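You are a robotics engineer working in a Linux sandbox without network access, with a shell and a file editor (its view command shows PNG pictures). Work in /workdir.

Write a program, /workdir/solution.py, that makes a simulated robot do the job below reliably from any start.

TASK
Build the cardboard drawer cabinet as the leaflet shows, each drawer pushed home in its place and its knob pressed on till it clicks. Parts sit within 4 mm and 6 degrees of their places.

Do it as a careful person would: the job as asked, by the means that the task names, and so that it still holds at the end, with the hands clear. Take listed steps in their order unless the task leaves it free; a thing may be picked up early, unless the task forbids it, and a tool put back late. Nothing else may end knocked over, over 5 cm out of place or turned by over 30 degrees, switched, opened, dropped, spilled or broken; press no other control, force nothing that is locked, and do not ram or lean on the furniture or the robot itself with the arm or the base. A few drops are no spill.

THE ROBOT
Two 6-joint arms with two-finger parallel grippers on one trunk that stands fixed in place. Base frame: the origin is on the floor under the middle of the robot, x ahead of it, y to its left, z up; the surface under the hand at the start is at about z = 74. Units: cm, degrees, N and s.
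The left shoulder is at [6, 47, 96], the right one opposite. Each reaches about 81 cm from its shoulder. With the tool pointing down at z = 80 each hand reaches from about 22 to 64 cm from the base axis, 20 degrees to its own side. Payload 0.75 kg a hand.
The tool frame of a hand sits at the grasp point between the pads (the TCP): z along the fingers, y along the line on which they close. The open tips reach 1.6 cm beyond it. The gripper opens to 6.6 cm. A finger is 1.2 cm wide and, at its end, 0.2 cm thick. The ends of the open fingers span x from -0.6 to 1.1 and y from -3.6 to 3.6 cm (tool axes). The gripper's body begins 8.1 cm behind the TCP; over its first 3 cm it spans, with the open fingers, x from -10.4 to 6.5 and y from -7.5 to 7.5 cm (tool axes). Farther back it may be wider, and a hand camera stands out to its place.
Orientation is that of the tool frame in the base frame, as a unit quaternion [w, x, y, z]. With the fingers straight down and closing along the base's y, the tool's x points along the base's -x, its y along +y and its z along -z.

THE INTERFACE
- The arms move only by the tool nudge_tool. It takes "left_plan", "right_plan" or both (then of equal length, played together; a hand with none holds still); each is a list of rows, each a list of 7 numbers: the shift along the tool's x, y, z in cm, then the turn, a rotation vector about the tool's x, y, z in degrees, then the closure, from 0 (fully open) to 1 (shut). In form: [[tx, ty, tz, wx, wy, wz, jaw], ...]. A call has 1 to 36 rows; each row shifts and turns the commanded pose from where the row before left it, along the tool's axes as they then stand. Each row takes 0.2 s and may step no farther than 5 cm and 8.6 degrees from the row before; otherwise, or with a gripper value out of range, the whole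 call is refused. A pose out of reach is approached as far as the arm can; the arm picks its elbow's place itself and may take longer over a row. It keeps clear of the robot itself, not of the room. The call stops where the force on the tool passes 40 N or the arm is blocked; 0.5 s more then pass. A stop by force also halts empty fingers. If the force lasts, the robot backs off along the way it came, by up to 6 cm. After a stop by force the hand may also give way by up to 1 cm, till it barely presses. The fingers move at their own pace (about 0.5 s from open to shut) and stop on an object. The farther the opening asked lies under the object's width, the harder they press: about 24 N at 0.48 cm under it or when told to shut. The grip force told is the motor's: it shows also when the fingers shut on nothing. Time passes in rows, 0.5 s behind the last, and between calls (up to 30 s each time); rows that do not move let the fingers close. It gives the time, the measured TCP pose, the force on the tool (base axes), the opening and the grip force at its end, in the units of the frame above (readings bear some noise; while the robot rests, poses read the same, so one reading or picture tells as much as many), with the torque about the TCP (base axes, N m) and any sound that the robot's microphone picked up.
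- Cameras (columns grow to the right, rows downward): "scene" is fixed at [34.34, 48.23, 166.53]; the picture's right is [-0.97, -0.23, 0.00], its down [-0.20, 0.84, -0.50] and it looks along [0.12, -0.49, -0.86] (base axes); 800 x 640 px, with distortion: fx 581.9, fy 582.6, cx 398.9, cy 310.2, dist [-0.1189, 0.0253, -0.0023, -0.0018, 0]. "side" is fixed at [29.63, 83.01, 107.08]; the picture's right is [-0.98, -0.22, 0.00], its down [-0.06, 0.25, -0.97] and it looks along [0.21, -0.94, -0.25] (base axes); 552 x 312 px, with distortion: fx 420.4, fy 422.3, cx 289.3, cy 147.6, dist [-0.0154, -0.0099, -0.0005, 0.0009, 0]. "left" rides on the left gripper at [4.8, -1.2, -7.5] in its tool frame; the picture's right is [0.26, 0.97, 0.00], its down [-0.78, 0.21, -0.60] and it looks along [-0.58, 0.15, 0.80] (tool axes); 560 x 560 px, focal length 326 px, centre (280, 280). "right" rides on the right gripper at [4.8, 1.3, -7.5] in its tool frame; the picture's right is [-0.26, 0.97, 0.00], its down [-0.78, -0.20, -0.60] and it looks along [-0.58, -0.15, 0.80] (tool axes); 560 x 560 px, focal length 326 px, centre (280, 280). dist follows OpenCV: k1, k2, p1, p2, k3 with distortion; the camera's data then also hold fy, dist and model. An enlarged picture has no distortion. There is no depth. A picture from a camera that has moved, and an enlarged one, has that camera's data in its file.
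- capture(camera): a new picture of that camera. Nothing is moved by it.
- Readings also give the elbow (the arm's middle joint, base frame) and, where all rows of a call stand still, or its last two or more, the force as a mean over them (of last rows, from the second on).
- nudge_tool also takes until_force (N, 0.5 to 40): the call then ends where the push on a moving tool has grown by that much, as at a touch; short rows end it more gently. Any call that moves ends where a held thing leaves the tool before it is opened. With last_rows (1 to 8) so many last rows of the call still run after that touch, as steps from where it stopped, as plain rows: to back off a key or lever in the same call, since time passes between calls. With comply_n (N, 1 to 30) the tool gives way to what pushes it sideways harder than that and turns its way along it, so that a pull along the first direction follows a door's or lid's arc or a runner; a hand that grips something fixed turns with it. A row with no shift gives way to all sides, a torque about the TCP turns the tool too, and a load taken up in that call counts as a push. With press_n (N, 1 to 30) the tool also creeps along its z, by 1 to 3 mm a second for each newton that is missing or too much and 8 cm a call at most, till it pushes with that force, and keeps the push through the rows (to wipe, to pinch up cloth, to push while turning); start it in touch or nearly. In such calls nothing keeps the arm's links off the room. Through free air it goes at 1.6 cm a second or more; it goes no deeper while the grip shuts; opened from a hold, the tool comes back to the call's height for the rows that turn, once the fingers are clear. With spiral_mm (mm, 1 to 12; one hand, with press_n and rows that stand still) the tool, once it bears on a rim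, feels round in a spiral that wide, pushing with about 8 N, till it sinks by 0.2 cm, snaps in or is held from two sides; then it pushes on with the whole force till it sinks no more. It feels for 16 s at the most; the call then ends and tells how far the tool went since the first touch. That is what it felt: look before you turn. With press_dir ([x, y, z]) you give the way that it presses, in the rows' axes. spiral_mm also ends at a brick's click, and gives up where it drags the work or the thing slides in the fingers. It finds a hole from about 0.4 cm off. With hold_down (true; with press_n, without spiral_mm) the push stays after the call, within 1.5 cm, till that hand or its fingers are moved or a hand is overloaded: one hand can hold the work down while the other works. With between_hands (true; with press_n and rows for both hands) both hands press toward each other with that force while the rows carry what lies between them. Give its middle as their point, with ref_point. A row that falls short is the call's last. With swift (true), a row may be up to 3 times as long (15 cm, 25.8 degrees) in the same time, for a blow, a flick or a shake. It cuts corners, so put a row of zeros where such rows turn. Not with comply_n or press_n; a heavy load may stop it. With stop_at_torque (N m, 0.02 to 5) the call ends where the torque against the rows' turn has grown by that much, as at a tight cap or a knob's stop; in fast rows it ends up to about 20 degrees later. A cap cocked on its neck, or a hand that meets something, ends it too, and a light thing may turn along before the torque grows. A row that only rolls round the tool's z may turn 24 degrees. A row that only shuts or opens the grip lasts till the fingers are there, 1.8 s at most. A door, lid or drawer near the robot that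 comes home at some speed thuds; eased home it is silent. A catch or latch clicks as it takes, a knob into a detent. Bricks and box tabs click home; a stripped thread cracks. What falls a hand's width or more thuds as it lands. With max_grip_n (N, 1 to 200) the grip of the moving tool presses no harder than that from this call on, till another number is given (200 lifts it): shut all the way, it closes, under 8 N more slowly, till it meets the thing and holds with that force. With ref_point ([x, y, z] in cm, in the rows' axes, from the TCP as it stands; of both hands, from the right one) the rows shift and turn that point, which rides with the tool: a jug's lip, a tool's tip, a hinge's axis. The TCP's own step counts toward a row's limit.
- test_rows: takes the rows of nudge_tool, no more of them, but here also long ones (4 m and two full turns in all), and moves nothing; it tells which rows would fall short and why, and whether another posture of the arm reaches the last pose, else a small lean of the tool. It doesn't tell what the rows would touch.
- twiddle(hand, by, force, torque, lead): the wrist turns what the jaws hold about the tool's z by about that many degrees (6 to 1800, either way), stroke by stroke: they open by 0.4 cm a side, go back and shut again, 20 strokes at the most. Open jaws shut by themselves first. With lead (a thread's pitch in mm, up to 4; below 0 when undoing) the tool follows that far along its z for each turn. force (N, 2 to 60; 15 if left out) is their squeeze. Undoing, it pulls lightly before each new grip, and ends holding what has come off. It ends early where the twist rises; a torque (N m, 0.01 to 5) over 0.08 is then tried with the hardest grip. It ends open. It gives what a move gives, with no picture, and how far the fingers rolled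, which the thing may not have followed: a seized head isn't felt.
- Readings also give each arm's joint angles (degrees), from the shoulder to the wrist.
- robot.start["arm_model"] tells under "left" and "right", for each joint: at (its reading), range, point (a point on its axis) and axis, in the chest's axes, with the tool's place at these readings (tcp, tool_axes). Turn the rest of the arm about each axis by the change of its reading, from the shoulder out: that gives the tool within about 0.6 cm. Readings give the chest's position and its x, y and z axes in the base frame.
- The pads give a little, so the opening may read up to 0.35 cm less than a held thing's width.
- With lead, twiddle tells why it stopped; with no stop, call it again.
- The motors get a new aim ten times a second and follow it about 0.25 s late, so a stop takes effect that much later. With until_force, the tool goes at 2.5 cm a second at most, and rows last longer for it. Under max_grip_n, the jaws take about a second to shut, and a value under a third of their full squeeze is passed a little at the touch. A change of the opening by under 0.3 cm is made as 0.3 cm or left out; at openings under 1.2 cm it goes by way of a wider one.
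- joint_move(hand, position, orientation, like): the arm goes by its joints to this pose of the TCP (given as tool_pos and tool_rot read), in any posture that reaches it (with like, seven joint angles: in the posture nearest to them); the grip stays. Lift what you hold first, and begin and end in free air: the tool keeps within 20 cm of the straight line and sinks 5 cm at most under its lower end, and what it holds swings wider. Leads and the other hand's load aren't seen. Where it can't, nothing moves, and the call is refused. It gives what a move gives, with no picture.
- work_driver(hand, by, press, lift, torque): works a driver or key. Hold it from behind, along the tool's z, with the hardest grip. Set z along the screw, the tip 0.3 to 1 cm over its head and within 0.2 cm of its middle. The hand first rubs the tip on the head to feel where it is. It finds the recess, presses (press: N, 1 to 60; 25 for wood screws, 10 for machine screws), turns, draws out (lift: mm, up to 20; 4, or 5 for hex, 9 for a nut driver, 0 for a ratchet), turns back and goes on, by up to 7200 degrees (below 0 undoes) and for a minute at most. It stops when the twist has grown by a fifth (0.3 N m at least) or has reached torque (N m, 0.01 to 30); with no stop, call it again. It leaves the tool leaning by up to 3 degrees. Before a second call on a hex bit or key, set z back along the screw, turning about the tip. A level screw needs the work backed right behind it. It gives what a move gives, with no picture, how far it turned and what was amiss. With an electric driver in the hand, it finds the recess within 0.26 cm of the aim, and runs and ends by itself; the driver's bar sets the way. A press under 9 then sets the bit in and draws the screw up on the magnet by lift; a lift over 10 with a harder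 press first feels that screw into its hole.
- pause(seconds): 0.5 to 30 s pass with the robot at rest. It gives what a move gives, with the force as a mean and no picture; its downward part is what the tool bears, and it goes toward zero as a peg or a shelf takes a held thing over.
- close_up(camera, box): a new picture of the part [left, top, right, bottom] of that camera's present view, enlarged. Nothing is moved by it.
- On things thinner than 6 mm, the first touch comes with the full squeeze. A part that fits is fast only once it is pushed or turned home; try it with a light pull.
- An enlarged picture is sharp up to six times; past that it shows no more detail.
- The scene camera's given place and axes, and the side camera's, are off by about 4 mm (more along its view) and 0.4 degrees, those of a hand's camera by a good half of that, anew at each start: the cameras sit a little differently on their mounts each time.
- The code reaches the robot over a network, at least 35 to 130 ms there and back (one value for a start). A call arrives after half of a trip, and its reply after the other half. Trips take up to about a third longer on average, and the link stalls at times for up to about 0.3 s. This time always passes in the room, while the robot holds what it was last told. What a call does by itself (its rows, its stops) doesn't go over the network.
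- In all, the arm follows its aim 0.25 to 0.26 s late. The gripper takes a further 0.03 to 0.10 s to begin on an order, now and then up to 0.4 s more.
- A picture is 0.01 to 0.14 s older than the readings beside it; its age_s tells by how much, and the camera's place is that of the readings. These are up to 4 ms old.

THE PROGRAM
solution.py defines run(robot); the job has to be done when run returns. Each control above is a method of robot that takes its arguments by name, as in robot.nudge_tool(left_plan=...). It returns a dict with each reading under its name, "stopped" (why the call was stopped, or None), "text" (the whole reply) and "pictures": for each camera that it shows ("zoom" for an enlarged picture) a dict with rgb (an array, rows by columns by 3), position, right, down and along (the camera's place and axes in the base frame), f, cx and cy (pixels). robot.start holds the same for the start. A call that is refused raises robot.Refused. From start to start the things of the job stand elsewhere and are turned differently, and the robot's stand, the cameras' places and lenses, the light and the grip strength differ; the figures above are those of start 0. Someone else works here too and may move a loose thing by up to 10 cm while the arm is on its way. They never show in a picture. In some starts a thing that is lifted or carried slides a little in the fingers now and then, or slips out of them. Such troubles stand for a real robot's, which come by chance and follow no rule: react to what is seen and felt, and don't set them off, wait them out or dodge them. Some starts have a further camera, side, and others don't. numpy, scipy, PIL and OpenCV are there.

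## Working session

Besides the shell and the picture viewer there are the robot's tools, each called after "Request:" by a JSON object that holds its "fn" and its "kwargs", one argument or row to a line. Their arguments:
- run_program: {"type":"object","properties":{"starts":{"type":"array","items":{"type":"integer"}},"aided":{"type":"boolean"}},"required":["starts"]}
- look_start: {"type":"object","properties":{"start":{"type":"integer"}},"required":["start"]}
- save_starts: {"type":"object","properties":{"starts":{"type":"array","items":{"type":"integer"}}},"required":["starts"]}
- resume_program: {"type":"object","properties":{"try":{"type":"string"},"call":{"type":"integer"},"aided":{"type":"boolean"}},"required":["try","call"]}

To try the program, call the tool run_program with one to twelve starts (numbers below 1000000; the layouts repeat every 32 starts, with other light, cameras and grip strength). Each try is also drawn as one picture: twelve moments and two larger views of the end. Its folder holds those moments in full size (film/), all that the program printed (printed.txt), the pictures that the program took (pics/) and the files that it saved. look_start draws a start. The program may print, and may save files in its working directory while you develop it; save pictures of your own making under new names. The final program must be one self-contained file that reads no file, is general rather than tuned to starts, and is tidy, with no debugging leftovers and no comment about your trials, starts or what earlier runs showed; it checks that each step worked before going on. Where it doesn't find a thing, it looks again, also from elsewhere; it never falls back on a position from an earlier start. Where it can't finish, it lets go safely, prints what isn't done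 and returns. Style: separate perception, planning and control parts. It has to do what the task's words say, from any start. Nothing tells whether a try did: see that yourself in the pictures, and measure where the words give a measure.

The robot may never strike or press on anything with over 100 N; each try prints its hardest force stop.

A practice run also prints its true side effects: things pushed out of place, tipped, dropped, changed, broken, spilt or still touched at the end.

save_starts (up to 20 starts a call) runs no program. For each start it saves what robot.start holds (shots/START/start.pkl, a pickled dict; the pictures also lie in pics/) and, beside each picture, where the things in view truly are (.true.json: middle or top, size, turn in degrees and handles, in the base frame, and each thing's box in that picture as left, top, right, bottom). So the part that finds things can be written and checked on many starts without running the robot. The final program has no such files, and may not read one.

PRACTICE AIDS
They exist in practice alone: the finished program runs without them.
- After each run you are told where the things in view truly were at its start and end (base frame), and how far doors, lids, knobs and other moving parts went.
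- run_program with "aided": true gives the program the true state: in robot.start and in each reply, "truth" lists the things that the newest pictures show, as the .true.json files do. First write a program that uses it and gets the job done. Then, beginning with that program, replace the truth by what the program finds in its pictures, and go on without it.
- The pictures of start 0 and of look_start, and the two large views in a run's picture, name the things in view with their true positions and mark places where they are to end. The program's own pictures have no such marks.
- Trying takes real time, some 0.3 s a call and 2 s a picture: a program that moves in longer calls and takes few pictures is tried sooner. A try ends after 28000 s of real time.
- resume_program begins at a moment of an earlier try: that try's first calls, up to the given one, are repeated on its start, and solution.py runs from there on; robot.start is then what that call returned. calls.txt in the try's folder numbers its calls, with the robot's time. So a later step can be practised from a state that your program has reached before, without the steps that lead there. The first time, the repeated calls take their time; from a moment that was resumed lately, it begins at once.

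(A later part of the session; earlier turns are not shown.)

```bash
cd /workdir; cat src/b_parts.py
```

```text
from a_geometry import *  # dev

# =============================================================================
# The kit and the robot's hands: shapes, grasps and the leaflet's steps
# The cabinet's axes: x to the right as seen from its front, y to its back, z up.
# =============================================================================

WOOD, CARD, DRAWER_CARD = (208, 184, 146), (146, 114, 76), (192, 165, 124)
WHITE, ORANGE, TEAL, DARK = (213, 214, 216), (190, 140, 98), (90, 126, 113), (38, 38, 40)
FRONTS = {"blue": (46, 93, 187), "green": (57, 139, 75), "red": (182, 53, 48), "yellow": (232, 191, 44), "white": WHITE}

TABLE_TOP, TRAY_TOP = 74.0, 74.6
FULL_OPENING, FINGERTIP = 6.6, np.array([0.3, 0.0, 1.57])
LOWER_FLOOR, UPPER_FLOOR, WALL_HEIGHT = 2.0, 8.2, 5.6
LOWER_WALLS, UPPER_WALLS = (-9.6, 0.0, 9.6), (-9.6, -3.2, 3.2, 9.6)
RAIL_SPAN, BACK_LINE, DECK_SHIFT, PEG_LENGTH, RACK_PITCH = (-4.535, 3.63), 4.48, -0.74, 0.72, 3.9
GENTLY = 4.0
HALF_TURNS = [np.eye(4), turn(X, 180), turn(Y, 180), turn(Z, 180)]


def finger_tips(opening):
    """The tapered ends of both fingers."""
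    solids = []
    for s in (-1, 1):
        y = opening / 2 + 0.05
        tip = [(-0.17, s * y, 1.57), (0.82, s * y, 1.57), (0.82, s * (y + 0.08), 1.57), (-0.17, s * (y + 0.08), 1.57)]
        root = [(-2.05, s * (y + 0.5), -3.86), (1.9, s * (y + 0.5), -3.86), (2.03, s * (y + 2.08), -3.86), (-2.05, s * (y + 2.08), -3.86)]
        solids.append(loft([tip, root], DARK))
    return solids


@functools.lru_cache(maxsize=200)
def hand_shape(opening):
    """A hand without its own small camera."""
    roots = [box((-2.6, 2.9), (s * (opening / 2 + 0.45), s * (opening / 2 + 2.7)), (-8.1, -3.8), DARK) for s in (-1, 1)]
    body = [box((-2.8, 2.8), (-7.5, 7.5), (-11, -8.1), DARK), box((-3, 3), (-3, 3), (-23, -11), DARK), box((-10.8, -3), (-2.4, 2.4), (-14.5, -9), DARK)]
    return Shape(finger_tips(opening) + roots + body)


CAMERA_SHAPE = Shape([box((2.8, 6.6), (-2.5, 2.5), (-9.8, -6.9), DARK)])
LINK_SHAPE = Shape([box((-3.4, 3.4), (-3.4, 3.4), (-3, 33), DARK)])


@functools.lru_cache(maxsize=200)
def hand_balls(side, opening):
    """Balls (x, y, z, radius) that enclose a hand; those far from the tips carry a safety margin."""
    balls = []
    for z in (1.45, 1.1, 0.7, 0.2, -0.4, -1.1, -1.9, -2.8, -3.8, -5.0, -6.3, -7.5):
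        back = min(1.57 - z, 6.2)
        inner, radius = opening / 2 + 0.06 * back, 0.11 + 0.155 * back
        low, high = -0.4 - 0.34 * back + radius, 0.9 + 0.2 * back + 0.9 * (z < -4) - radius
        balls += [(x, s * (inner + radius), z, radius) for x in np.linspace(low, high, 4 if z > 0 else 3) for s in (-1, 1)]
    body = [(x, y, -9.55, 1.75) for x in (-1.3, 1.3) for y in np.linspace(-6.1, 6.1, 6)]
    body += [(0, 0, -13, 3.0), (0, 0, -16.5, 3.4), (0, 0, -20, 4.0), (-5, 0, -13, 1.8)]
    body += [(x, y, z, 1.8) for x, z in ((-7.1, -11.9), (-9.2, -11.0)) for y in (-1, 1)]
    across = 1.25 if side == "right" else -1.25
    body += [(5.3, across, -8.2, 1.3), (3.6, across, -9, 1.0)]
    return np.vstack([balls, np.array(body) + [0, 0, 0, 0.6]])


@dataclass(eq=False)
class Grasp:
    """The tool's pose in a part's axes, the width between the fingers, their opening before, and how poor a choice it is."""

    pose: np.ndarray
    width: float
    opening: float
    cost: float
    squeeze: float = 200.0


def pinches(tip, closing, approach, tilts, width, cost=0.0, gap=0.9, rise=0.0, squeeze=200.0):
    """Grasps with the fingertips at a point and the hand swung about the closing line; rise lifts tilted tips off a floor."""
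    grasps = []
    for tilt, way in itertools.product(tilts, (1, -1)):
        point = np.array(tip) - approach * rise * abs(math.sin(tilt * DEG))
        T = frame(point, rotation(closing * tilt * DEG) @ approach, way * closing) @ pose(-FINGERTIP)
        grasps.append(Grasp(T, width, min(width + 2 * gap, FULL_OPENING), cost + (tilt / 60) ** 2, squeeze))
    return grasps


class Model:
    """A thing to look for: its shape, the sides that can point up when it rests, and the moves after which it looks much the same."""

    def __init__(self, name, solids, ups, lookalikes=()):
        self.name, self.shape = name, Shape(solids)
        self.rests = [self.resting(unit(up)) for up in ups]
        self.lookalikes = [pose(self.shape.middle) @ move @ pose(-self.shape.middle) for move in lookalikes]
        points = np.concatenate([np.linspace(a, b, 2 + int(np.linalg.norm(b - a))) for a, b in self.shape.ends])
        self.points = points[np.unique(np.round(points / 0.9), axis=0, return_index=True)[1]]

    def resting(self, up):
        """The pose in which it rests over the origin of a level top."""
        T = inverse(frame(self.shape.middle, up, Y if abs(up[1]) < 0.8 else np.cross(up, X)))
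        return shift(z=-apply(T, self.shape.vertices)[:, 2].min()) @ T


class Kind(Model):
    """A sort of part, with its grasps, the turns that leave it the same, and the side that tells it from its look-alikes."""

    def __init__(self, name, solids, grasps, ups, lookalikes=(), telling=Z, symmetries=(np.eye(4),)):
        super().__init__(name, solids, ups, lookalikes)
        self.telling, self.symmetries = telling, list(symmetries)
        self.grasps = [replace(g, pose=S @ g.pose) for g in grasps if self.leaves_room(g) for S in self.symmetries]
        distinct = np.unique([np.round(g.pose, 2).ravel() + 0.0 for g in self.grasps], axis=0, return_index=True)[1]
        self.grasps = [self.grasps[i] for i in sorted(distinct)]
        self.grasp_poses = np.array([g.pose for g in self.grasps])
        self.grasp_costs = np.array([g.cost for g in self.grasps])
        twins = [np.abs((inverse(S) @ self.grasp_poses)[:, None] - self.grasp_poses).sum((2, 3)).argmin(1) for S in self.symmetries]
        self.twins = {grasp: [(S, self.grasps[twin[i]]) for S, twin in zip(self.symmetries, twins)] for i, grasp in enumerate(self.grasps)}

    def leaves_room(self, grasp):
        balls = hand_balls("right", grasp.opening)
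        return np.all(self.shape.clearance(apply(grasp.pose, balls[:, :3])) > balls[:, 3] - 0.05)


def rail(inner, outward, base, height, axis, span):
    """A strip beside a slot, chamfered toward it; a height below 0 hangs down."""
    top, outer = base + height, inner + 0.41 * outward
    outline = [(inner, base), (outer, base), (outer, top), (outer - 0.17 * outward, top), (inner, top - math.copysign(0.38, height))]
    return prism(outline, axis, span, WOOD)


def slots(middles, base, height, axis=1, span=RAIL_SPAN):
    return [rail(middle + 0.335 * s, s, base, height, axis, span) for middle in middles for s in (-1, 1)]


def wall_slots(middles, floor):
    return slots(middles, floor, 1.1) + [rail(-5.045, -1, floor, 0.84, 0, (x - 0.3, x + 0.3)) for x in middles]


def plinth_kind():
    solids = [box((-10.6, 10.6), (-5.655, 5.655), (0.3, LOWER_FLOOR), WOOD), *wall_slots(LOWER_WALLS, LOWER_FLOOR)]
    solids.append(rail(BACK_LINE + 0.335, 1, LOWER_FLOOR, 1.41, 0, (-10, 10)))
    for s in (-1, 1):
        solids.append(rail(BACK_LINE - 0.335, -1, LOWER_FLOOR, 1.41, 0, (1.3 * s, 8.28 * s)))
        solids.append(rail(10 * s, s, LOWER_FLOOR, 1.1, 1, (BACK_LINE - 0.3, BACK_LINE + 0.3)))
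    return Kind("plinth", solids, pinches((0, 0.1, LOWER_FLOOR + 0.08), X, -Z, range(-40, 41, 10), 1.49, rise=0.7), [Z], [turn(Z, 180)])


def panel_kind(name, length, height, places):
    """A wall or the back: x across its thickness, y along it."""
    grasps = []
    for y in places:
        grasps += pinches((0, y, height / 2 - 1.9), X, -Z, range(-60, 61, 15), 0.6, 0.25 * y)
    grasps += pinches((0, length / 2 - 2.2, 0), X, -Y, (-30, 0, 30), 0.6, 1.0)
    if height < FULL_OPENING - 0.6:
        grasps += [g for y in (0, 2.4) for g in pinches((-0.18, y, 0), Z, -X, (-15, 0, 15), height, 2 + 0.3 * y, rise=0.5, squeeze=GENTLY)]
    solids = [fluted(box((-0.3, 0.3), (-length / 2, length / 2), (-height / 2, height / 2), CARD), 2)]
    return Kind(name, solids, grasps, [Z, X], symmetries=HALF_TURNS)


def deck_kind():
    solids = [fluted(box((-10.5, 10.5), (DECK_SHIFT - 4.8, DECK_SHIFT + 4.8), (0, 0.6), CARD), 1), *wall_slots(UPPER_WALLS, 0.6), *slots(LOWER_WALLS, 0, -0.7)]
    grasps = []
    for x in UPPER_WALLS:
        grasps += pinches((x, DECK_SHIFT, 0.68), X, -Z, range(-45, 46, 15), 1.49, 0.5 * abs(x) - 1.6, rise=0.7)
    for x in LOWER_WALLS:
        grasps += pinches((x, DECK_SHIFT, -0.08), X, Z, (-20, 0, 20), 1.49, 1 + 0.3 * abs(x), rise=0.7)
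    for s in (-1, 1):
        grasps += [g for x in (-6.4, 6.4) for g in pinches((x, DECK_SHIFT + 2.8 * s, 0.3), Z, -s * Y, (-30, 0, 30), 0.6, 2.0)]
    return Kind("deck", solids, grasps, [Z, -Z], [turn(Z, 180)])


def roof_kind():
    solids = [fluted(box((-10.6, 10.6), (-5.66, 5.66), (0, 0.6), CARD, ends=WHITE), 1), box((-4.14, 4.14), (-0.67, 0.67), (1.6, 2.65), ORANGE)]
    solids += [box((2.53 * s, 3.46 * s), (-0.53, 0.53), (0.6, 1.6), ORANGE) for s in (-1, 1)]
    solids += slots(UPPER_WALLS, 0, -0.7) + slots([BACK_LINE], 0, -0.7, 0, (-10, 10))
    grasps = pinches((0, 0, 1.45), Y, -Z, range(-60, 61, 10), 1.34)
    for s in (-1, 1):
        grasps += pinches((3.2 * s, -0.5, -0.08), X, Z, (-20, 0, 20), 1.49, 2.0, rise=0.7)
        grasps += pinches((6.4 * s, -3.6, 0.3), Z, Y, (-30, 0, 30), 0.6, 2.5)
    return Kind("roof", solids, grasps, [Z, (0, 0.35, -1), (0, -0.35, -1)], [turn(Z, 180)], -Z)


def drawer_kind(colour, width):
    """A drawer's origin is at the foot of its peg."""
    half, body = width / 2, width / 2 - 0.47
    rear = [(body, 8.1), (body - 0.3, 8.4), (0.3 - body, 8.4), (-body, 8.1)]
    solids = [box((-half, half), (0, 0.34), (-2.58, 2.58), FRONTS[colour]), prism([(-body, 0.34), (body, 0.34), *rear], 2, (-2.6, -2.35), DRAWER_CARD)]
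    solids += [box((s * body, s * (body - 0.25)), (0.34, 8.1), (-2.35, 1.8), DRAWER_CARD) for s in (-1, 1)]
    solids += [prism(rear, 2, (-2.6, 1.8), DRAWER_CARD), lathe([(0.24, 0), (0.24, 0.58), (0.16, PEG_LENGTH)], ORANGE, 10).placed(turn(X, 90))]
    grasps = []
    for roll in range(-60, 91, 30):
        grasps += pinches((0, -0.08, 0), rotation(Y * roll * DEG) @ X, Y, (-40, -30, -15, 0, 15, 30, 40), 0.48, abs(roll) / 150, gap=0.7, rise=0.6)
    grasps += [g for x in (0, -0.3 * width, 0.3 * width) for g in pinches((x, 0.17, 0.9), Y, -Z, (-30, 0, 30), 0.34, 2.0, gap=0.7)]
    grasps += pinches((0, 8.25, 0.2), Y, -Z, (-30, 0, 30), 0.3, 2.0, gap=0.7)
    for s in (-1, 1):
        grasps += pinches((s * (body - 0.125), 4.2, 0.2), X, -Z, range(-45, 46, 15), 0.25, 1.5, gap=0.7)
        grasps += pinches((s * (body - 1.6), 4.2, -0.4), Z, -s * X, range(-45, 46, 15), 4.4, 4.0, squeeze=GENTLY)
    if width < FULL_OPENING - 0.6:
        for tip, approach in (((0, 4.2, -0.6), Z), ((0, 4.2, -0.2), -Z), ((0, 6.2, -0.4), -Y)):
            grasps += pinches(tip, X, approach, range(-45, 46, 15), 2 * body, 4.0, squeeze=GENTLY)
    lookalikes = [turn(Y, angle) for angle in ((90, 180, 270) if width < FULL_OPENING else (180,))]
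    return Kind(colour + " drawer", solids, grasps, [-Y, Z, (0, -0.1, -1), (1, -0.06, 0), (-1, -0.06, 0)], lookalikes)


def knob_kind():
    """A knob's origin is at the mouth of its hole."""
    solids = [lathe([(0.61, 0), (0.61, 0.93)], ORANGE, 16), lathe([(0.86, 0.93), (0.86, 1.65), (0.78, 1.82), (0.61, 1.9)], ORANGE, 16)]
    grasps = []
    for tilt in range(0, 136, 15):
        approach = rotation(X * tilt * DEG) @ -Z
        grasps += pinches(1.3 * Z + 0.55 * approach, X, approach, [0], 1.72, (tilt / 60) ** 2, gap=0.7)
    for tilt in (90, 135, 180):
        approach = rotation(X * tilt * DEG) @ -Z
        grasps += pinches(0.3 * Z + 0.4 * approach, X, approach, [0], 1.22, 2.0, gap=0.7)
    return Kind("knob", solids, grasps, [Z, -Z, Y], [turn(X, 180)], X, [turn(Z, a) for a in range(0, 360, 30)])


PLINTH, DECK, ROOF, KNOB = plinth_kind(), deck_kind(), roof_kind(), knob_kind()
WALL, BACK = panel_kind("wall", 9.0, WALL_HEIGHT, (0, 1.7, 3.3)), panel_kind("back", 19.8, 11.8, (0, 2.5, 5))
DRAWERS = {colour: drawer_kind(colour, 8.7 if colour in ("blue", "green") else 5.5) for colour in FRONTS}
RACKED = [(WALL, shift(RACK_PITCH * n, 0, WALL_HEIGHT / 2)) for n in range(-3, 4)] + [(BACK, shift(0, 10, 5.9) @ turn(Z, 90))]
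RACK = Model("rack", [solid.placed(T) for kind, T in RACKED for solid in kind.shape.solids], [Z], [shift(RACK_PITCH), shift(-RACK_PITCH)])


@dataclass(eq=False)
class Place:
    """Where a part belongs, in the axes of the part that it sits on (the host; None for the plinth).
    Each entry is a way in, as shifts from that pose: where it begins, where to look, the last point in free air, and where the hand lets go."""

    name: str
    kind: Kind
    pose: np.ndarray
    entries: list
    host: "Place" = None

    @property
    def host_pose(self):
        """The host's pose on the plinth."""
        return np.eye(4) if self.host is None else self.host.host_pose @ self.host.pose


def leaflet():
    """The places in the order of the leaflet's steps."""
    def walls(level, xs, floor, host):
        entry = [(0, -2.5, 7.0), (0, -0.6, 2.8), (0, -0.08, 1.6), (0, -0.08, 0)]
        return [Place(f"{level} wall {n + 1}", WALL, shift(x, -0.42, floor + WALL_HEIGHT / 2), [entry], host) for n, x in enumerate(xs)]

    def drawer(colour, x, floor, host):
        entries = [[(0, -11.5, 2.5), (0, -10.4, 0.55), (0, -9.5, 0.45), (0, -short, 0.03)] for short in (2.8, 3.9)]
        return Place(colour + " drawer", DRAWERS[colour], shift(x, RAIL_SPAN[0] - 0.34, floor + 2.6), entries, host)

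    back = Place("back", BACK, shift(0, BACK_LINE, LOWER_FLOOR + 5.9) @ turn(Z, 90), [[(0, 0, 5.5), (0, 0, 3.0), (0, 0, 1.8), (0, 0, 0)]])
    deck = Place("deck", DECK, shift(z=UPPER_FLOOR - 0.6), [[(0, -3.0, 5.0), (0, -0.7, 2.3), (0, -0.03, 1.1), (0, -0.03, 0)]])
    roof = Place("roof", ROOF, shift(z=UPPER_FLOOR + WALL_HEIGHT), [[(0, 0, 4.5), (0, 0, 2.3), (0, 0, 1.1), (0, -0.05, 0)]])
    drawers = [drawer(colour, x, LOWER_FLOOR, None) for colour, x in (("blue", -4.8), ("green", 4.8))]
    drawers += [drawer(colour, x, 0.6, deck) for colour, x in (("red", -6.4), ("yellow", 0), ("white", 6.4))]
    entry = [(0, -5.0, 1.0), (0, -2.2, 0), (0, -PEG_LENGTH - 0.35, 0), (0, 0, 0)]
    knobs = [Place(colour + " knob", KNOB, turn(X, 90), [entry], host) for colour, host in zip(FRONTS, drawers)]
    return [back, *walls("lower", LOWER_WALLS, LOWER_FLOOR, None), deck, *walls("upper", UPPER_WALLS, 0.6, deck), roof, *drawers, *knobs]


LEAFLET = leaflet()
PUSHES = pinches((0, 0, 0), X, Y, range(-60, 61, 10), 2.8, gap=0, rise=0.55)
HOLDS = [g for x in (-6.5, 0, 6.5) for closing in (X, Y) for g in pinches((x, -3.2, 0.6), closing, -Z, range(-40, 41, 10), 0.0, 0.1 * abs(x), gap=0, rise=0.5)]
```

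```bash
cd /workdir; cat src/d_belief.py
```

```text
from c_edges import *  # dev

# =============================================================================
# Perception, part 2: one Kalman filter for the robot's errors and all poses
# =============================================================================


def spread(shifts, degrees):
    """A covariance of steps from standard deviations in cm and degrees (one number or three each)."""
    return np.diag(np.concatenate([np.broadcast_to(shifts, 3), np.broadcast_to(degrees, 3) * DEG]) ** 2)


def carried(covariance, T):
    """A covariance of steps along the axes of A, as one along the axes of A @ T."""
    return step_map(T) @ covariance @ step_map(T).T


class Belief:
    """The joint covariance of small corrections to all members; each member has six."""

    def __init__(self):
        self.members, self.covariance = [], np.zeros((0, 0))

    def enrol(self, member):
        self.members.append(member)
        self.covariance = np.pad(self.covariance, (0, 6))
        return slice(len(self.covariance) - 6, len(self.covariance))

    def restart(self, columns, covariance):
        self.fade(columns, 0.0, covariance)

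    def fade(self, columns, kept, added):
        self.covariance[columns] *= kept
        self.covariance[:, columns] *= kept
        self.covariance[columns, columns] += added

    def save(self):
        return self.covariance.copy(), [dict(vars(member)) for member in self.members]

    def restore(self, saved):
        self.covariance = saved[0].copy()
        for member, values in zip(self.members, saved[1]):
            vars(member).update(values)

    def relative(self, observer, target):
        """The target's pose in the observer's axes, and how the corrections step it."""
        (A, slopes_a), (B, slopes_b) = observer.locate(), target.locate()
        T = inverse(A) @ B
        return T, slopes_b - step_map(T) @ slopes_a

    def doubt(self, slopes):
        return slopes @ self.covariance @ slopes.T

    def fuse(self, slopes, information, pull):
        """Takes in evidence on a step (its information and its pull at zero); surprising evidence counts less."""
        doubt = self.doubt(slopes)
        surprise = pull @ np.linalg.pinv(information + information @ doubt @ information, 1e-9, hermitian=True) @ pull
        weight = min(1.0, 16 / max(surprise, 1e-9)) ** 2
        gain = self.covariance @ slopes.T @ np.linalg.inv(np.eye(6) + weight * information @ doubt) * weight
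        self.covariance -= gain @ information @ slopes @ self.covariance
        self.covariance = (self.covariance + self.covariance.T) / 2
        for member, step in zip(self.members, (gain @ pull).reshape(-1, 6)):
            member.correct(step)
        return surprise


class Node:
    """Something with an uncertain pose in the axes of its parent (None for the base frame)."""

    def __init__(self, belief, parent, local, covariance):
        self.belief, self.columns = belief, belief.enrol(self)
        self.reset(parent, local, covariance)

    def reset(self, parent, local, covariance):
        self.parent, self.local = parent, local
        self.belief.restart(self.columns, covariance)

    def loosen(self, covariance):
        self.belief.fade(self.columns, 1.0, covariance)

    def correct(self, step):
        self.local = moved(self.local, step)

    def locate(self):
        slopes = np.zeros((6, len(self.belief.covariance)))
        slopes[:, self.columns] = np.eye(6)
        if self.parent is None:
            return self.local, slopes
        T, above = self.parent.locate()
        return T @ self.local, slopes + step_map(self.local) @ above

    @property
    def pose(self):
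        return self.local if self.parent is None else self.parent.pose @ self.local


class Linkage:
    """Where an arm's joints put its tool, given that each of them reads wrong by an unknown angle."""

    def __init__(self, belief, arm):
        self.belief, self.arm, self.columns = belief, arm, belief.enrol(self)
        self.offsets = np.zeros(6)
        belief.restart(self.columns, np.diag(np.array([0.9, 0.6, 0.6, 1.8, 1.0, 3.5]) ** 2) * DEG**2)

    def correct(self, step):
        self.offsets = self.offsets + step

    def locate(self):
        slopes = np.zeros((6, len(self.belief.covariance)))
        slopes[:, self.columns] = self.arm.kinematics.jacobian(self.arm.q + self.offsets)
        return self.pose, slopes

    @property
    def pose(self):
        return self.arm.kinematics.tool(self.arm.q + self.offsets)


class Hand(Node):
    """The true tool frame. Beyond the joints' offsets it wanders a little as the arm moves."""

    WANDER = spread(0.13, 0.3)

    def __init__(self, belief, arm):
        super().__init__(belief, Linkage(belief, arm), np.eye(4), self.WANDER)
        self.arm, self.side, self.last = arm, arm.side, arm.q
        self.load, self.grasp, self.slack = None, None, 0.0

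    def catch_up(self):
        travel, self.last = np.abs(self.arm.q - self.last).sum(), self.arm.q
        kept = math.exp(-travel / (90 * DEG))
        self.local = blend(np.eye(4), self.local, kept)
        self.belief.fade(self.columns, kept, (1 - kept**2) * self.WANDER)
        self.belief.fade(self.parent.columns, 1.0, np.eye(6) * min(travel, 2.0) * (0.015 * DEG) ** 2)

    @property
    def angles(self):
        return self.arm.q + self.parent.offsets

    def reading_for(self, T, like):
        """What the joints have to read for the true tool to be at T."""
        return self.arm.kinematics.nearest(T @ inverse(self.local), like + self.parent.offsets) - self.parent.offsets

    def bodies(self):
        return self.arm.kinematics.bodies(self.angles, self.arm.opening)


class Thing(Node):
    """A part of the kit. It lies loose (no parent), is held (a hand) or is built in (the part that it sits on).
    A firm part is measured as a piece of its parent's shape."""

    def __init__(self, belief, kind, T, covariance):
        super().__init__(belief, None, T, covariance)
        self.kind, self.shape, self.place, self.firm = kind, kind.shape, None, False
        self.certain, self.misses = True, 0

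    def shift_by(self, move, added):
        """Takes the thing to lie at a pose that is given in its own axes."""
        self.reset(self.parent, self.local @ move, carried(self.belief.covariance[self.columns, self.columns], move) + added)

    def detach(self, parent, covariance):
        """Leaves the thing where it is, but from now on with another parent."""
        self.reset(parent, self.pose if parent is None else inverse(parent.pose) @ self.pose, covariance)

    @property
    def middle(self):
        return apply(self.pose, self.shape.middle)

    @property
    def loose(self):
        return self.parent is None


def resting_doubt(kind, T, sideways, yaw, height=0.05, tilt=0.3):
    """The covariance for a part that rests at T."""
    level = pose(apply(T, kind.shape.middle))
    return carried(spread((sideways, sideways, height), (tilt, tilt, yaw)), inverse(level) @ T)


def grip_doubt(thing, slide, swing, skew=0.8):
    """The covariance for a held part: it may slide and swing between the pads, but hardly skew."""
    return carried(spread((slide, 0.04, slide), (skew, swing, skew)), pose(-FINGERTIP) @ thing.local)


def play_of(thing):
    """The covariance for a part in its place: the back can lean in its slot, and the others can slide."""
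    if thing.kind is BACK:
        return carried(spread((0.05, 0.02, 0.01), (2.5, 0.03, 0.1)), shift(0, -BACK_LINE, -LOWER_FLOOR) @ thing.local)
    if thing.kind in (DECK, ROOF):
        return spread((0.05, 0.2, 0.02), (0.1, 0.1, 0.2))
    return carried(spread((0.1, 0.25, 0.02), (0.1, 0.1, 1.0)), pose(-thing.shape.middle))


class World:
    """All that is believed: hands, cameras, parts and the table."""

    def __init__(self, arms, start):
        self.belief = Belief()
        self.hands = {side: Hand(self.belief, arm) for side, arm in arms.items()}
        self.cameras, self.mounts, self.lenses = {}, {}, {}
        for name, picture in start["pictures"].items():
            view = self.lenses[name] = View(picture, name, [])
            if name in self.hands:
                self.mounts[name] = inverse(arms[name].read) @ view.given
                self.cameras[name] = Node(self.belief, self.hands[name], self.mounts[name], spread((0.17, 0.17, 0.25), 0.3))
            else:
                self.cameras[name] = Node(self.belief, None, view.given, spread((0.45, 0.45, 0.9), 0.45))
        self.things, self.plinth, self.table, self.last_seen = [], None, None, {}

    def add(self, kind, T, covariance):
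        self.things.append(Thing(self.belief, kind, T, covariance))
        if kind is PLINTH:
            self.plinth = self.things[-1]
        return self.things[-1]

    def forget(self, thing):
        """Drops a part that is not where it was believed to be."""
        self.last_seen[thing.kind] = thing.middle
        if isinstance(thing.parent, Hand):
            thing.parent.load = None
        self.things.remove(thing)

    def loose(self, kind=None):
        return [thing for thing in self.things if thing.loose and kind in (None, thing.kind)]

    def missing(self):
        """The kinds of all parts whose whereabouts are not known."""
        kinds = [PLINTH] + [place.kind for place in LEAFLET]
        for thing in self.things:
            kinds.remove(thing.kind)
        return kinds

    def built(self):
        return [thing for thing in self.things if thing.place is not None]

    def part_at(self, name):
        return next((thing for thing in self.built() if thing.place.name == name), None)

    def host_of(self, place):
        return self.plinth if place.host is None else self.part_at(place.host.name)

    def rebuild(self):
        """Gives each part the shape that it makes with the firm parts on it."""
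        for host in self.things:
            firm = [solid.placed(thing.local) for thing in self.things if thing.firm and thing.parent is host for solid in thing.shape.solids]
            host.shape = Shape(host.kind.shape.solids + firm) if firm else host.kind.shape

    def jostle(self, things):
        """Allows for the cabinet having been touched: it may have slid, and these parts of it may have moved within their play."""
        self.plinth.loosen(resting_doubt(PLINTH, self.plinth.pose, 0.1, 0.5, 0, 0))
        for thing in things:
            thing.reset(thing.parent, thing.local, play_of(thing))

    def obstacles(self, without=()):
        """Each part's own shape and pose."""
        return [(thing.kind.shape, thing.pose) for thing in self.things if thing not in without]
```

```bash
cd /workdir; cat src/e2_eyes.py src/g2_site.py
```

```text
from e1_search import *  # dev

# =============================================================================
# Perception, part 5: taking pictures and updating the belief from them
# =============================================================================

WORK_AREA = np.array([[19.0, -68.0], [71.0, 56.0]])


@dataclass
class Sight:
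    """What one picture says of a thing: whether enough of it is in view, whether it is there, and the fit."""

    in_view: bool
    found: bool
    fit: Fit
    colour: float = 0.0
    surprise: float = 0.0


def agreement(sights):
    """From 0 to 1, how well a thing fits in all those pictures that it is in."""
    sights = [sight for sight in sights if sight.in_view]
    return sum(s.fit.count * s.fit.support * min(0.5 + s.colour, 1) for s in sights) / max(sum(s.fit.count for s in sights), 1)


class Eyes:
    def __init__(self, robot, world):
        self.robot, self.world = robot, world
        self.gains = {name: [view.gains] for name, view in world.lenses.items()}
        self.fixed = [name for name in world.cameras if name not in world.hands]

    def shoot(self, camera, points=None, margin=2.0):
        """A new view from the camera. A fixed one's is enlarged round the points, and None if they are out of its sight."""
        world = self.world
        if camera in world.hands:
            picture = self.robot.capture(camera=camera)["pictures"][camera]
        else:
            lens, seen = world.lenses[camera], apply(inverse(world.cameras[camera].pose), points)
            pixels = lens.project_distorted(seen)
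            if np.mean(lens.inside(pixels) & (seen[:, 2] > 2)) < 0.2:
                return None
            low, high = pixels.min(0).clip(0, lens.size), pixels.max(0).clip(0, lens.size)
            half = lens.size / 2 * np.clip(((high - low + 2 * margin * lens.f / seen[:, 2].mean()) / lens.size).max(), 1 / 6, 1)
            middle = np.clip((low + high) / 2, half, lens.size - half)
            box = [int(v) for v in (*np.ceil(middle - half), *np.floor(middle + half))]
            picture = self.robot.close_up(camera=camera, box=box)["pictures"]["zoom"]
        view = View(picture, camera, self.gains[camera])
        if camera in world.hands:
            world.hands[camera].arm.note(view.given @ inverse(world.mounts[camera]))
        for hand in world.hands.values():
            hand.catch_up()
        return self.restamp(view)

    def shots(self, cameras, things):
        """New views of the things from those of the cameras that have them in sight."""
        points = np.concatenate([apply(thing.pose, thing.shape.vertices) for thing in things])
        return list(filter(None, [self.shoot(camera, points) for camera in cameras]))

    def restamp(self, view):
        """Gives a view that was just taken the camera's and the arms' poses as they are now believed."""
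        view.pose = self.world.cameras[view.camera].pose
        view.arms = [body for hand in self.world.hands.values() for body in hand.bodies()[: 1 if hand.side == view.camera else 4]]
        return view

    def overview(self, cameras, area):
        """Enlarged views from fixed cameras that together cover an area of the table."""
        (x0, y0), (x1, y1) = area
        cuts = np.linspace(y0, y1, 2 + int((y1 - y0) / 44))
        tiles = [np.mgrid[x0:x1:4j, a:b:4j, TABLE_TOP : TABLE_TOP + 8 : 2j].reshape(3, -1).T for a, b in itertools.pairwise(cuts)]
        return list(filter(None, [self.shoot(camera, tile, 1.0) for camera in cameras for tile in tiles]))

    def blockers(self, view, thing):
        """All else that may hide the thing, in the camera's axes."""
        world = self.world
        others = [other for other in world.things if other is not thing]
        bodies = [(other.shape, other.pose) for other in others if not other.firm]
        back = inverse(view.pose)
        return [(shape, back @ T) for shape, T in bodies + view.arms]

    def sight(self, view, thing, doubt=None):
        """Fits the thing near where it is believed to be (within the given doubt, or the belief's), without changing the belief."""
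        belief = self.world.belief
        T, slopes = belief.relative(self.world.cameras[view.camera], thing)
        doubt = (belief.doubt(slopes) if doubt is None else doubt) + carried(spread(0.06, 0.3), pose(-thing.shape.middle))
        blockers = in_the_way(thing.shape, T, self.blockers(self.restamp(view), thing))
        fit = fit_shape(view, thing.shape, T, doubt, blockers)
        if fit.count < FEWEST_POINTS:
            return Sight(False, False, fit)
        colour = colour_agreement(view, thing.shape, fit.pose, blockers)
        return Sight(True, fit.support > GOOD_SUPPORT and (colour > GOOD_COLOUR or fit.count * (fit.support - GOOD_SUPPORT) > 25), fit, colour)

    def accept(self, view, node, fit, middle, floor=1.0):
        belief = self.world.belief
        T, slopes = belief.relative(self.world.cameras[view.camera], node)
        surprise = belief.fuse(slopes, *fit.evidence(T, floor**2 * carried(spread(0.025, 0.12), pose(-middle))))
        self.restamp(view)
        return surprise

    def check(self, view, thing, doubt=None):
        """Updates the belief if the thing shows where it should."""
        sight = self.sight(view, thing, doubt)
        if sight.found:
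            sight.surprise = self.accept(view, thing, sight.fit, thing.shape.middle)
        return sight

    def measure(self, views, thing, leeway):
        """Updates the belief from views of one moment. If the thing fits much better elsewhere within the leeway (a covariance),
        it is taken to have moved there. Returns whether it was found, or None if it is not in view."""
        belief, before = self.world.belief, self.world.belief.save()
        sights = {view: sight for view in views if view.shows(thing) > 0.1 and (sight := self.check(view, thing)).in_view}
        if not sights:
            return None
        if agreement(sights.values()) < 0.43 or any(sight.surprise > 30 or not sight.found for sight in sights.values()):
            bar, best, believed = max(agreement(sights.values()) + 0.1, 0.42), belief.save(), thing.local
            twins = [(other.shape, other.pose) for other in self.world.things if other.kind is thing.kind and other is not thing]
            for first in sorted(sights, key=lambda view: sights[view].fit.support - 0.001 * sights[view].fit.count)[:2]:
                belief.restore(before)
                thing.loosen(leeway)
                allowed = belief.covariance[thing.columns, thing.columns] + spread(0.05, 0.3)
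                again = {view: self.check(view, thing) for view in sorted(sights, key=lambda view: view is not first)}
                again[first] = self.sight(first, thing) if len(again) > 1 else again[first]
                step = step_between(believed, thing.local)
                if agreement(again.values()) > bar + 0.006 * min(step @ np.linalg.solve(allowed, step), 30) and has_room(thing.kind, thing.pose, twins):
                    bar, best, sights = agreement(again.values()), belief.save(), again
            belief.restore(best)
        found = [view for view, sight in sights.items() if sight.found]
        if found and not thing.certain:
            self.tell_apart(found, thing, [sights[view].fit for view in found])
        return bool(found) and agreement(sights.values()) > GOOD_SUPPORT - 0.03

    def tell_apart(self, views, thing, fits):
        """Weighs the fits against the thing's look-alikes, and turns the thing round if one of them is better."""
        shape, leads = thing.shape, 0.0
        doubt = carried(spread(0.15, 1.5), pose(-shape.middle))
        for view, fit in zip(views, fits):
            blockers = in_the_way(shape, fit.pose, self.blockers(self.restamp(view), thing))
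            merits = np.array([fit_shape(view, shape, fit.pose @ move, doubt, blockers).merit for move in [np.eye(4), *thing.kind.lookalikes]])
            leads += merits[1:] - merits[0]
        clear = min(1.1 * shape.radius, 7.0)
        thing.certain = abs(max(leads)) > clear
        if max(leads) > 0.6 * clear:
            thing.shift_by(thing.kind.lookalikes[np.argmax(leads)], doubt)
            for view in views:
                self.check(view, thing)

    def check_fingers(self, view):
        """Learns from the open fingers how the hand's camera sits."""
        hand = self.world.hands[view.camera]
        T, slopes = self.world.belief.relative(self.world.cameras[view.camera], hand)
        fit = fit_shape(view, Shape(finger_tips(hand.arm.opening)), T, self.world.belief.doubt(slopes) + spread(0.03, 0.1))
        if fit.support > 0.35:
            self.accept(view, hand, fit, FINGERTIP, 2.0)

    def look_for(self, models, views, area):
        """Searches the views for the models and adds what is found to the world."""
        world = self.world
        for view in views:
            view.pose = world.cameras[view.camera].pose if view.camera in self.fixed else view.pose
        search = Search(views, world.obstacles())
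        for group in ([model for model in models if model is not KNOB], [model for model in models if model is KNOB]):
            for find in search.find_all(group, *area):
                for kind, T in RACKED if find.model is RACK else [(find.model, np.eye(4))]:
                    self.adopt(kind, find.pose @ T, carried(find.covariance, T), find.margin, views)

    def adopt(self, kind, T, covariance, margin, views):
        """Adds a part that was found. What fixed cameras alone have seen of it shares their error."""
        near = covariance + carried(spread(0.15, 1.0), pose(-kind.shape.middle))
        fixed = all(view.camera in self.fixed for view in views)
        if kind is PLINTH:
            T, near = flat_pose(*T[:2, 3], TABLE_TOP, heading(T[:3, 0])), resting_doubt(kind, T, 0.6, 1.5)
        thing = self.world.add(kind, T, near + resting_doubt(kind, T, 2.0 if fixed else 0.3, 1.0))
        thing.certain = not kind.lookalikes or (margin > min(4 * kind.shape.radius, 14) and kind is not ROOF)
        for view in views if fixed else ():
            self.check(view, thing, near)
from g_planner import *  # dev

# =============================================================================
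# Planning, part 3: where on the table to build
# =============================================================================


def rehearse(world, site, limit):
    """The strain of fitting the parts with the plinth at the site, as long as it stays under the limit."""
    total = 0.0
    waiting = [thing for thing in world.things if thing is not world.plinth]
    for n in sorted(range(len(LEAFLET)), key=lambda n: LEAFLET[n].kind not in DRAWERS.values()):
        place, later = LEAFLET[n], [other.kind for other in LEAFLET[n + 1 :]]
        obstacles = [(PLINTH.shape, site)] + [(other.kind.shape, site @ other.pose) for other in LEAFLET[:n]]
        obstacles += [(thing.kind.shape, thing.pose) for thing in waiting if thing.kind in later]
        costs = []
        for hand in sorted(world.hands.values(), key=lambda hand: (hand.side == "left") != (place.kind in (WALL, BACK, ROOF))):
            stroke = next(fittings(hand, place, site, obstacles, world.table), None)
            costs.append(math.inf if stroke is None else stroke.cost + 3.0 * len(costs))
            if min(costs) < 4:
                break
        total += min(costs)
        if total > limit:
            return math.inf
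    return total


def sites(world):
    """Poses of the plinth on bare table with the cabinet's front about toward the robot, the most central first."""
    table = world.table
    table.bare |= ndimage.binary_dilation(table.footprint(PLINTH.shape, world.plinth.pose), iterations=2) & ndimage.binary_closing(table.bare, iterations=16)
    room = table.room_at(world.obstacles([world.plinth]))
    ranked = []
    for x, y, yaw in itertools.product(np.arange(44, 59, 2.0), np.arange(-18, 9, 1.0), range(230, 311, 10)):
        T = flat_pose(x, y, TABLE_TOP, yaw)
        margin = room[table.index(apply(T, PLINTH.points))].min()
        if margin > 0.6:
            ranked.append((((x - 51) / 4) ** 2 + ((y + 6) / 8) ** 2 + ((yaw - 272) / 20) ** 2 + max(2.5 - margin, 0), T))
    return [T for _, T in sorted(ranked, key=lambda entry: entry[0])]


def choose_site(world, planner):
    """Where the cabinet is the easiest to build, of the places that the plinth can get to; None if there is none."""
    plinth, distinct = world.plinth, []
    for T in sites(world):
        if len(distinct) < 40 and not any(distance < 2.5 and angle < 12 for distance, angle in (gap_between(T, other) for other in distinct)):
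            distinct.append(T)
    best, lowest = plinth.pose, rehearse(world, plinth.pose, 90) - 8 if plinth.loose else math.inf
    for steps, tried, enough in ((1, 10, 0), (1, 40, 42), (2, 3, 42)):
        for T in distinct[:tried] if lowest > enough else ():
            route = planner.route_to_rest(plinth, T, most=steps)
            if route is not None:
                carrying = sum(2 + 0.5 * step.cost for step in route[1:])
                cost = carrying + rehearse(world, T, min(lowest, 90) - carrying)
                best, lowest = (T, cost) if cost < lowest else (best, lowest)
    return best if lowest < math.inf else None
```

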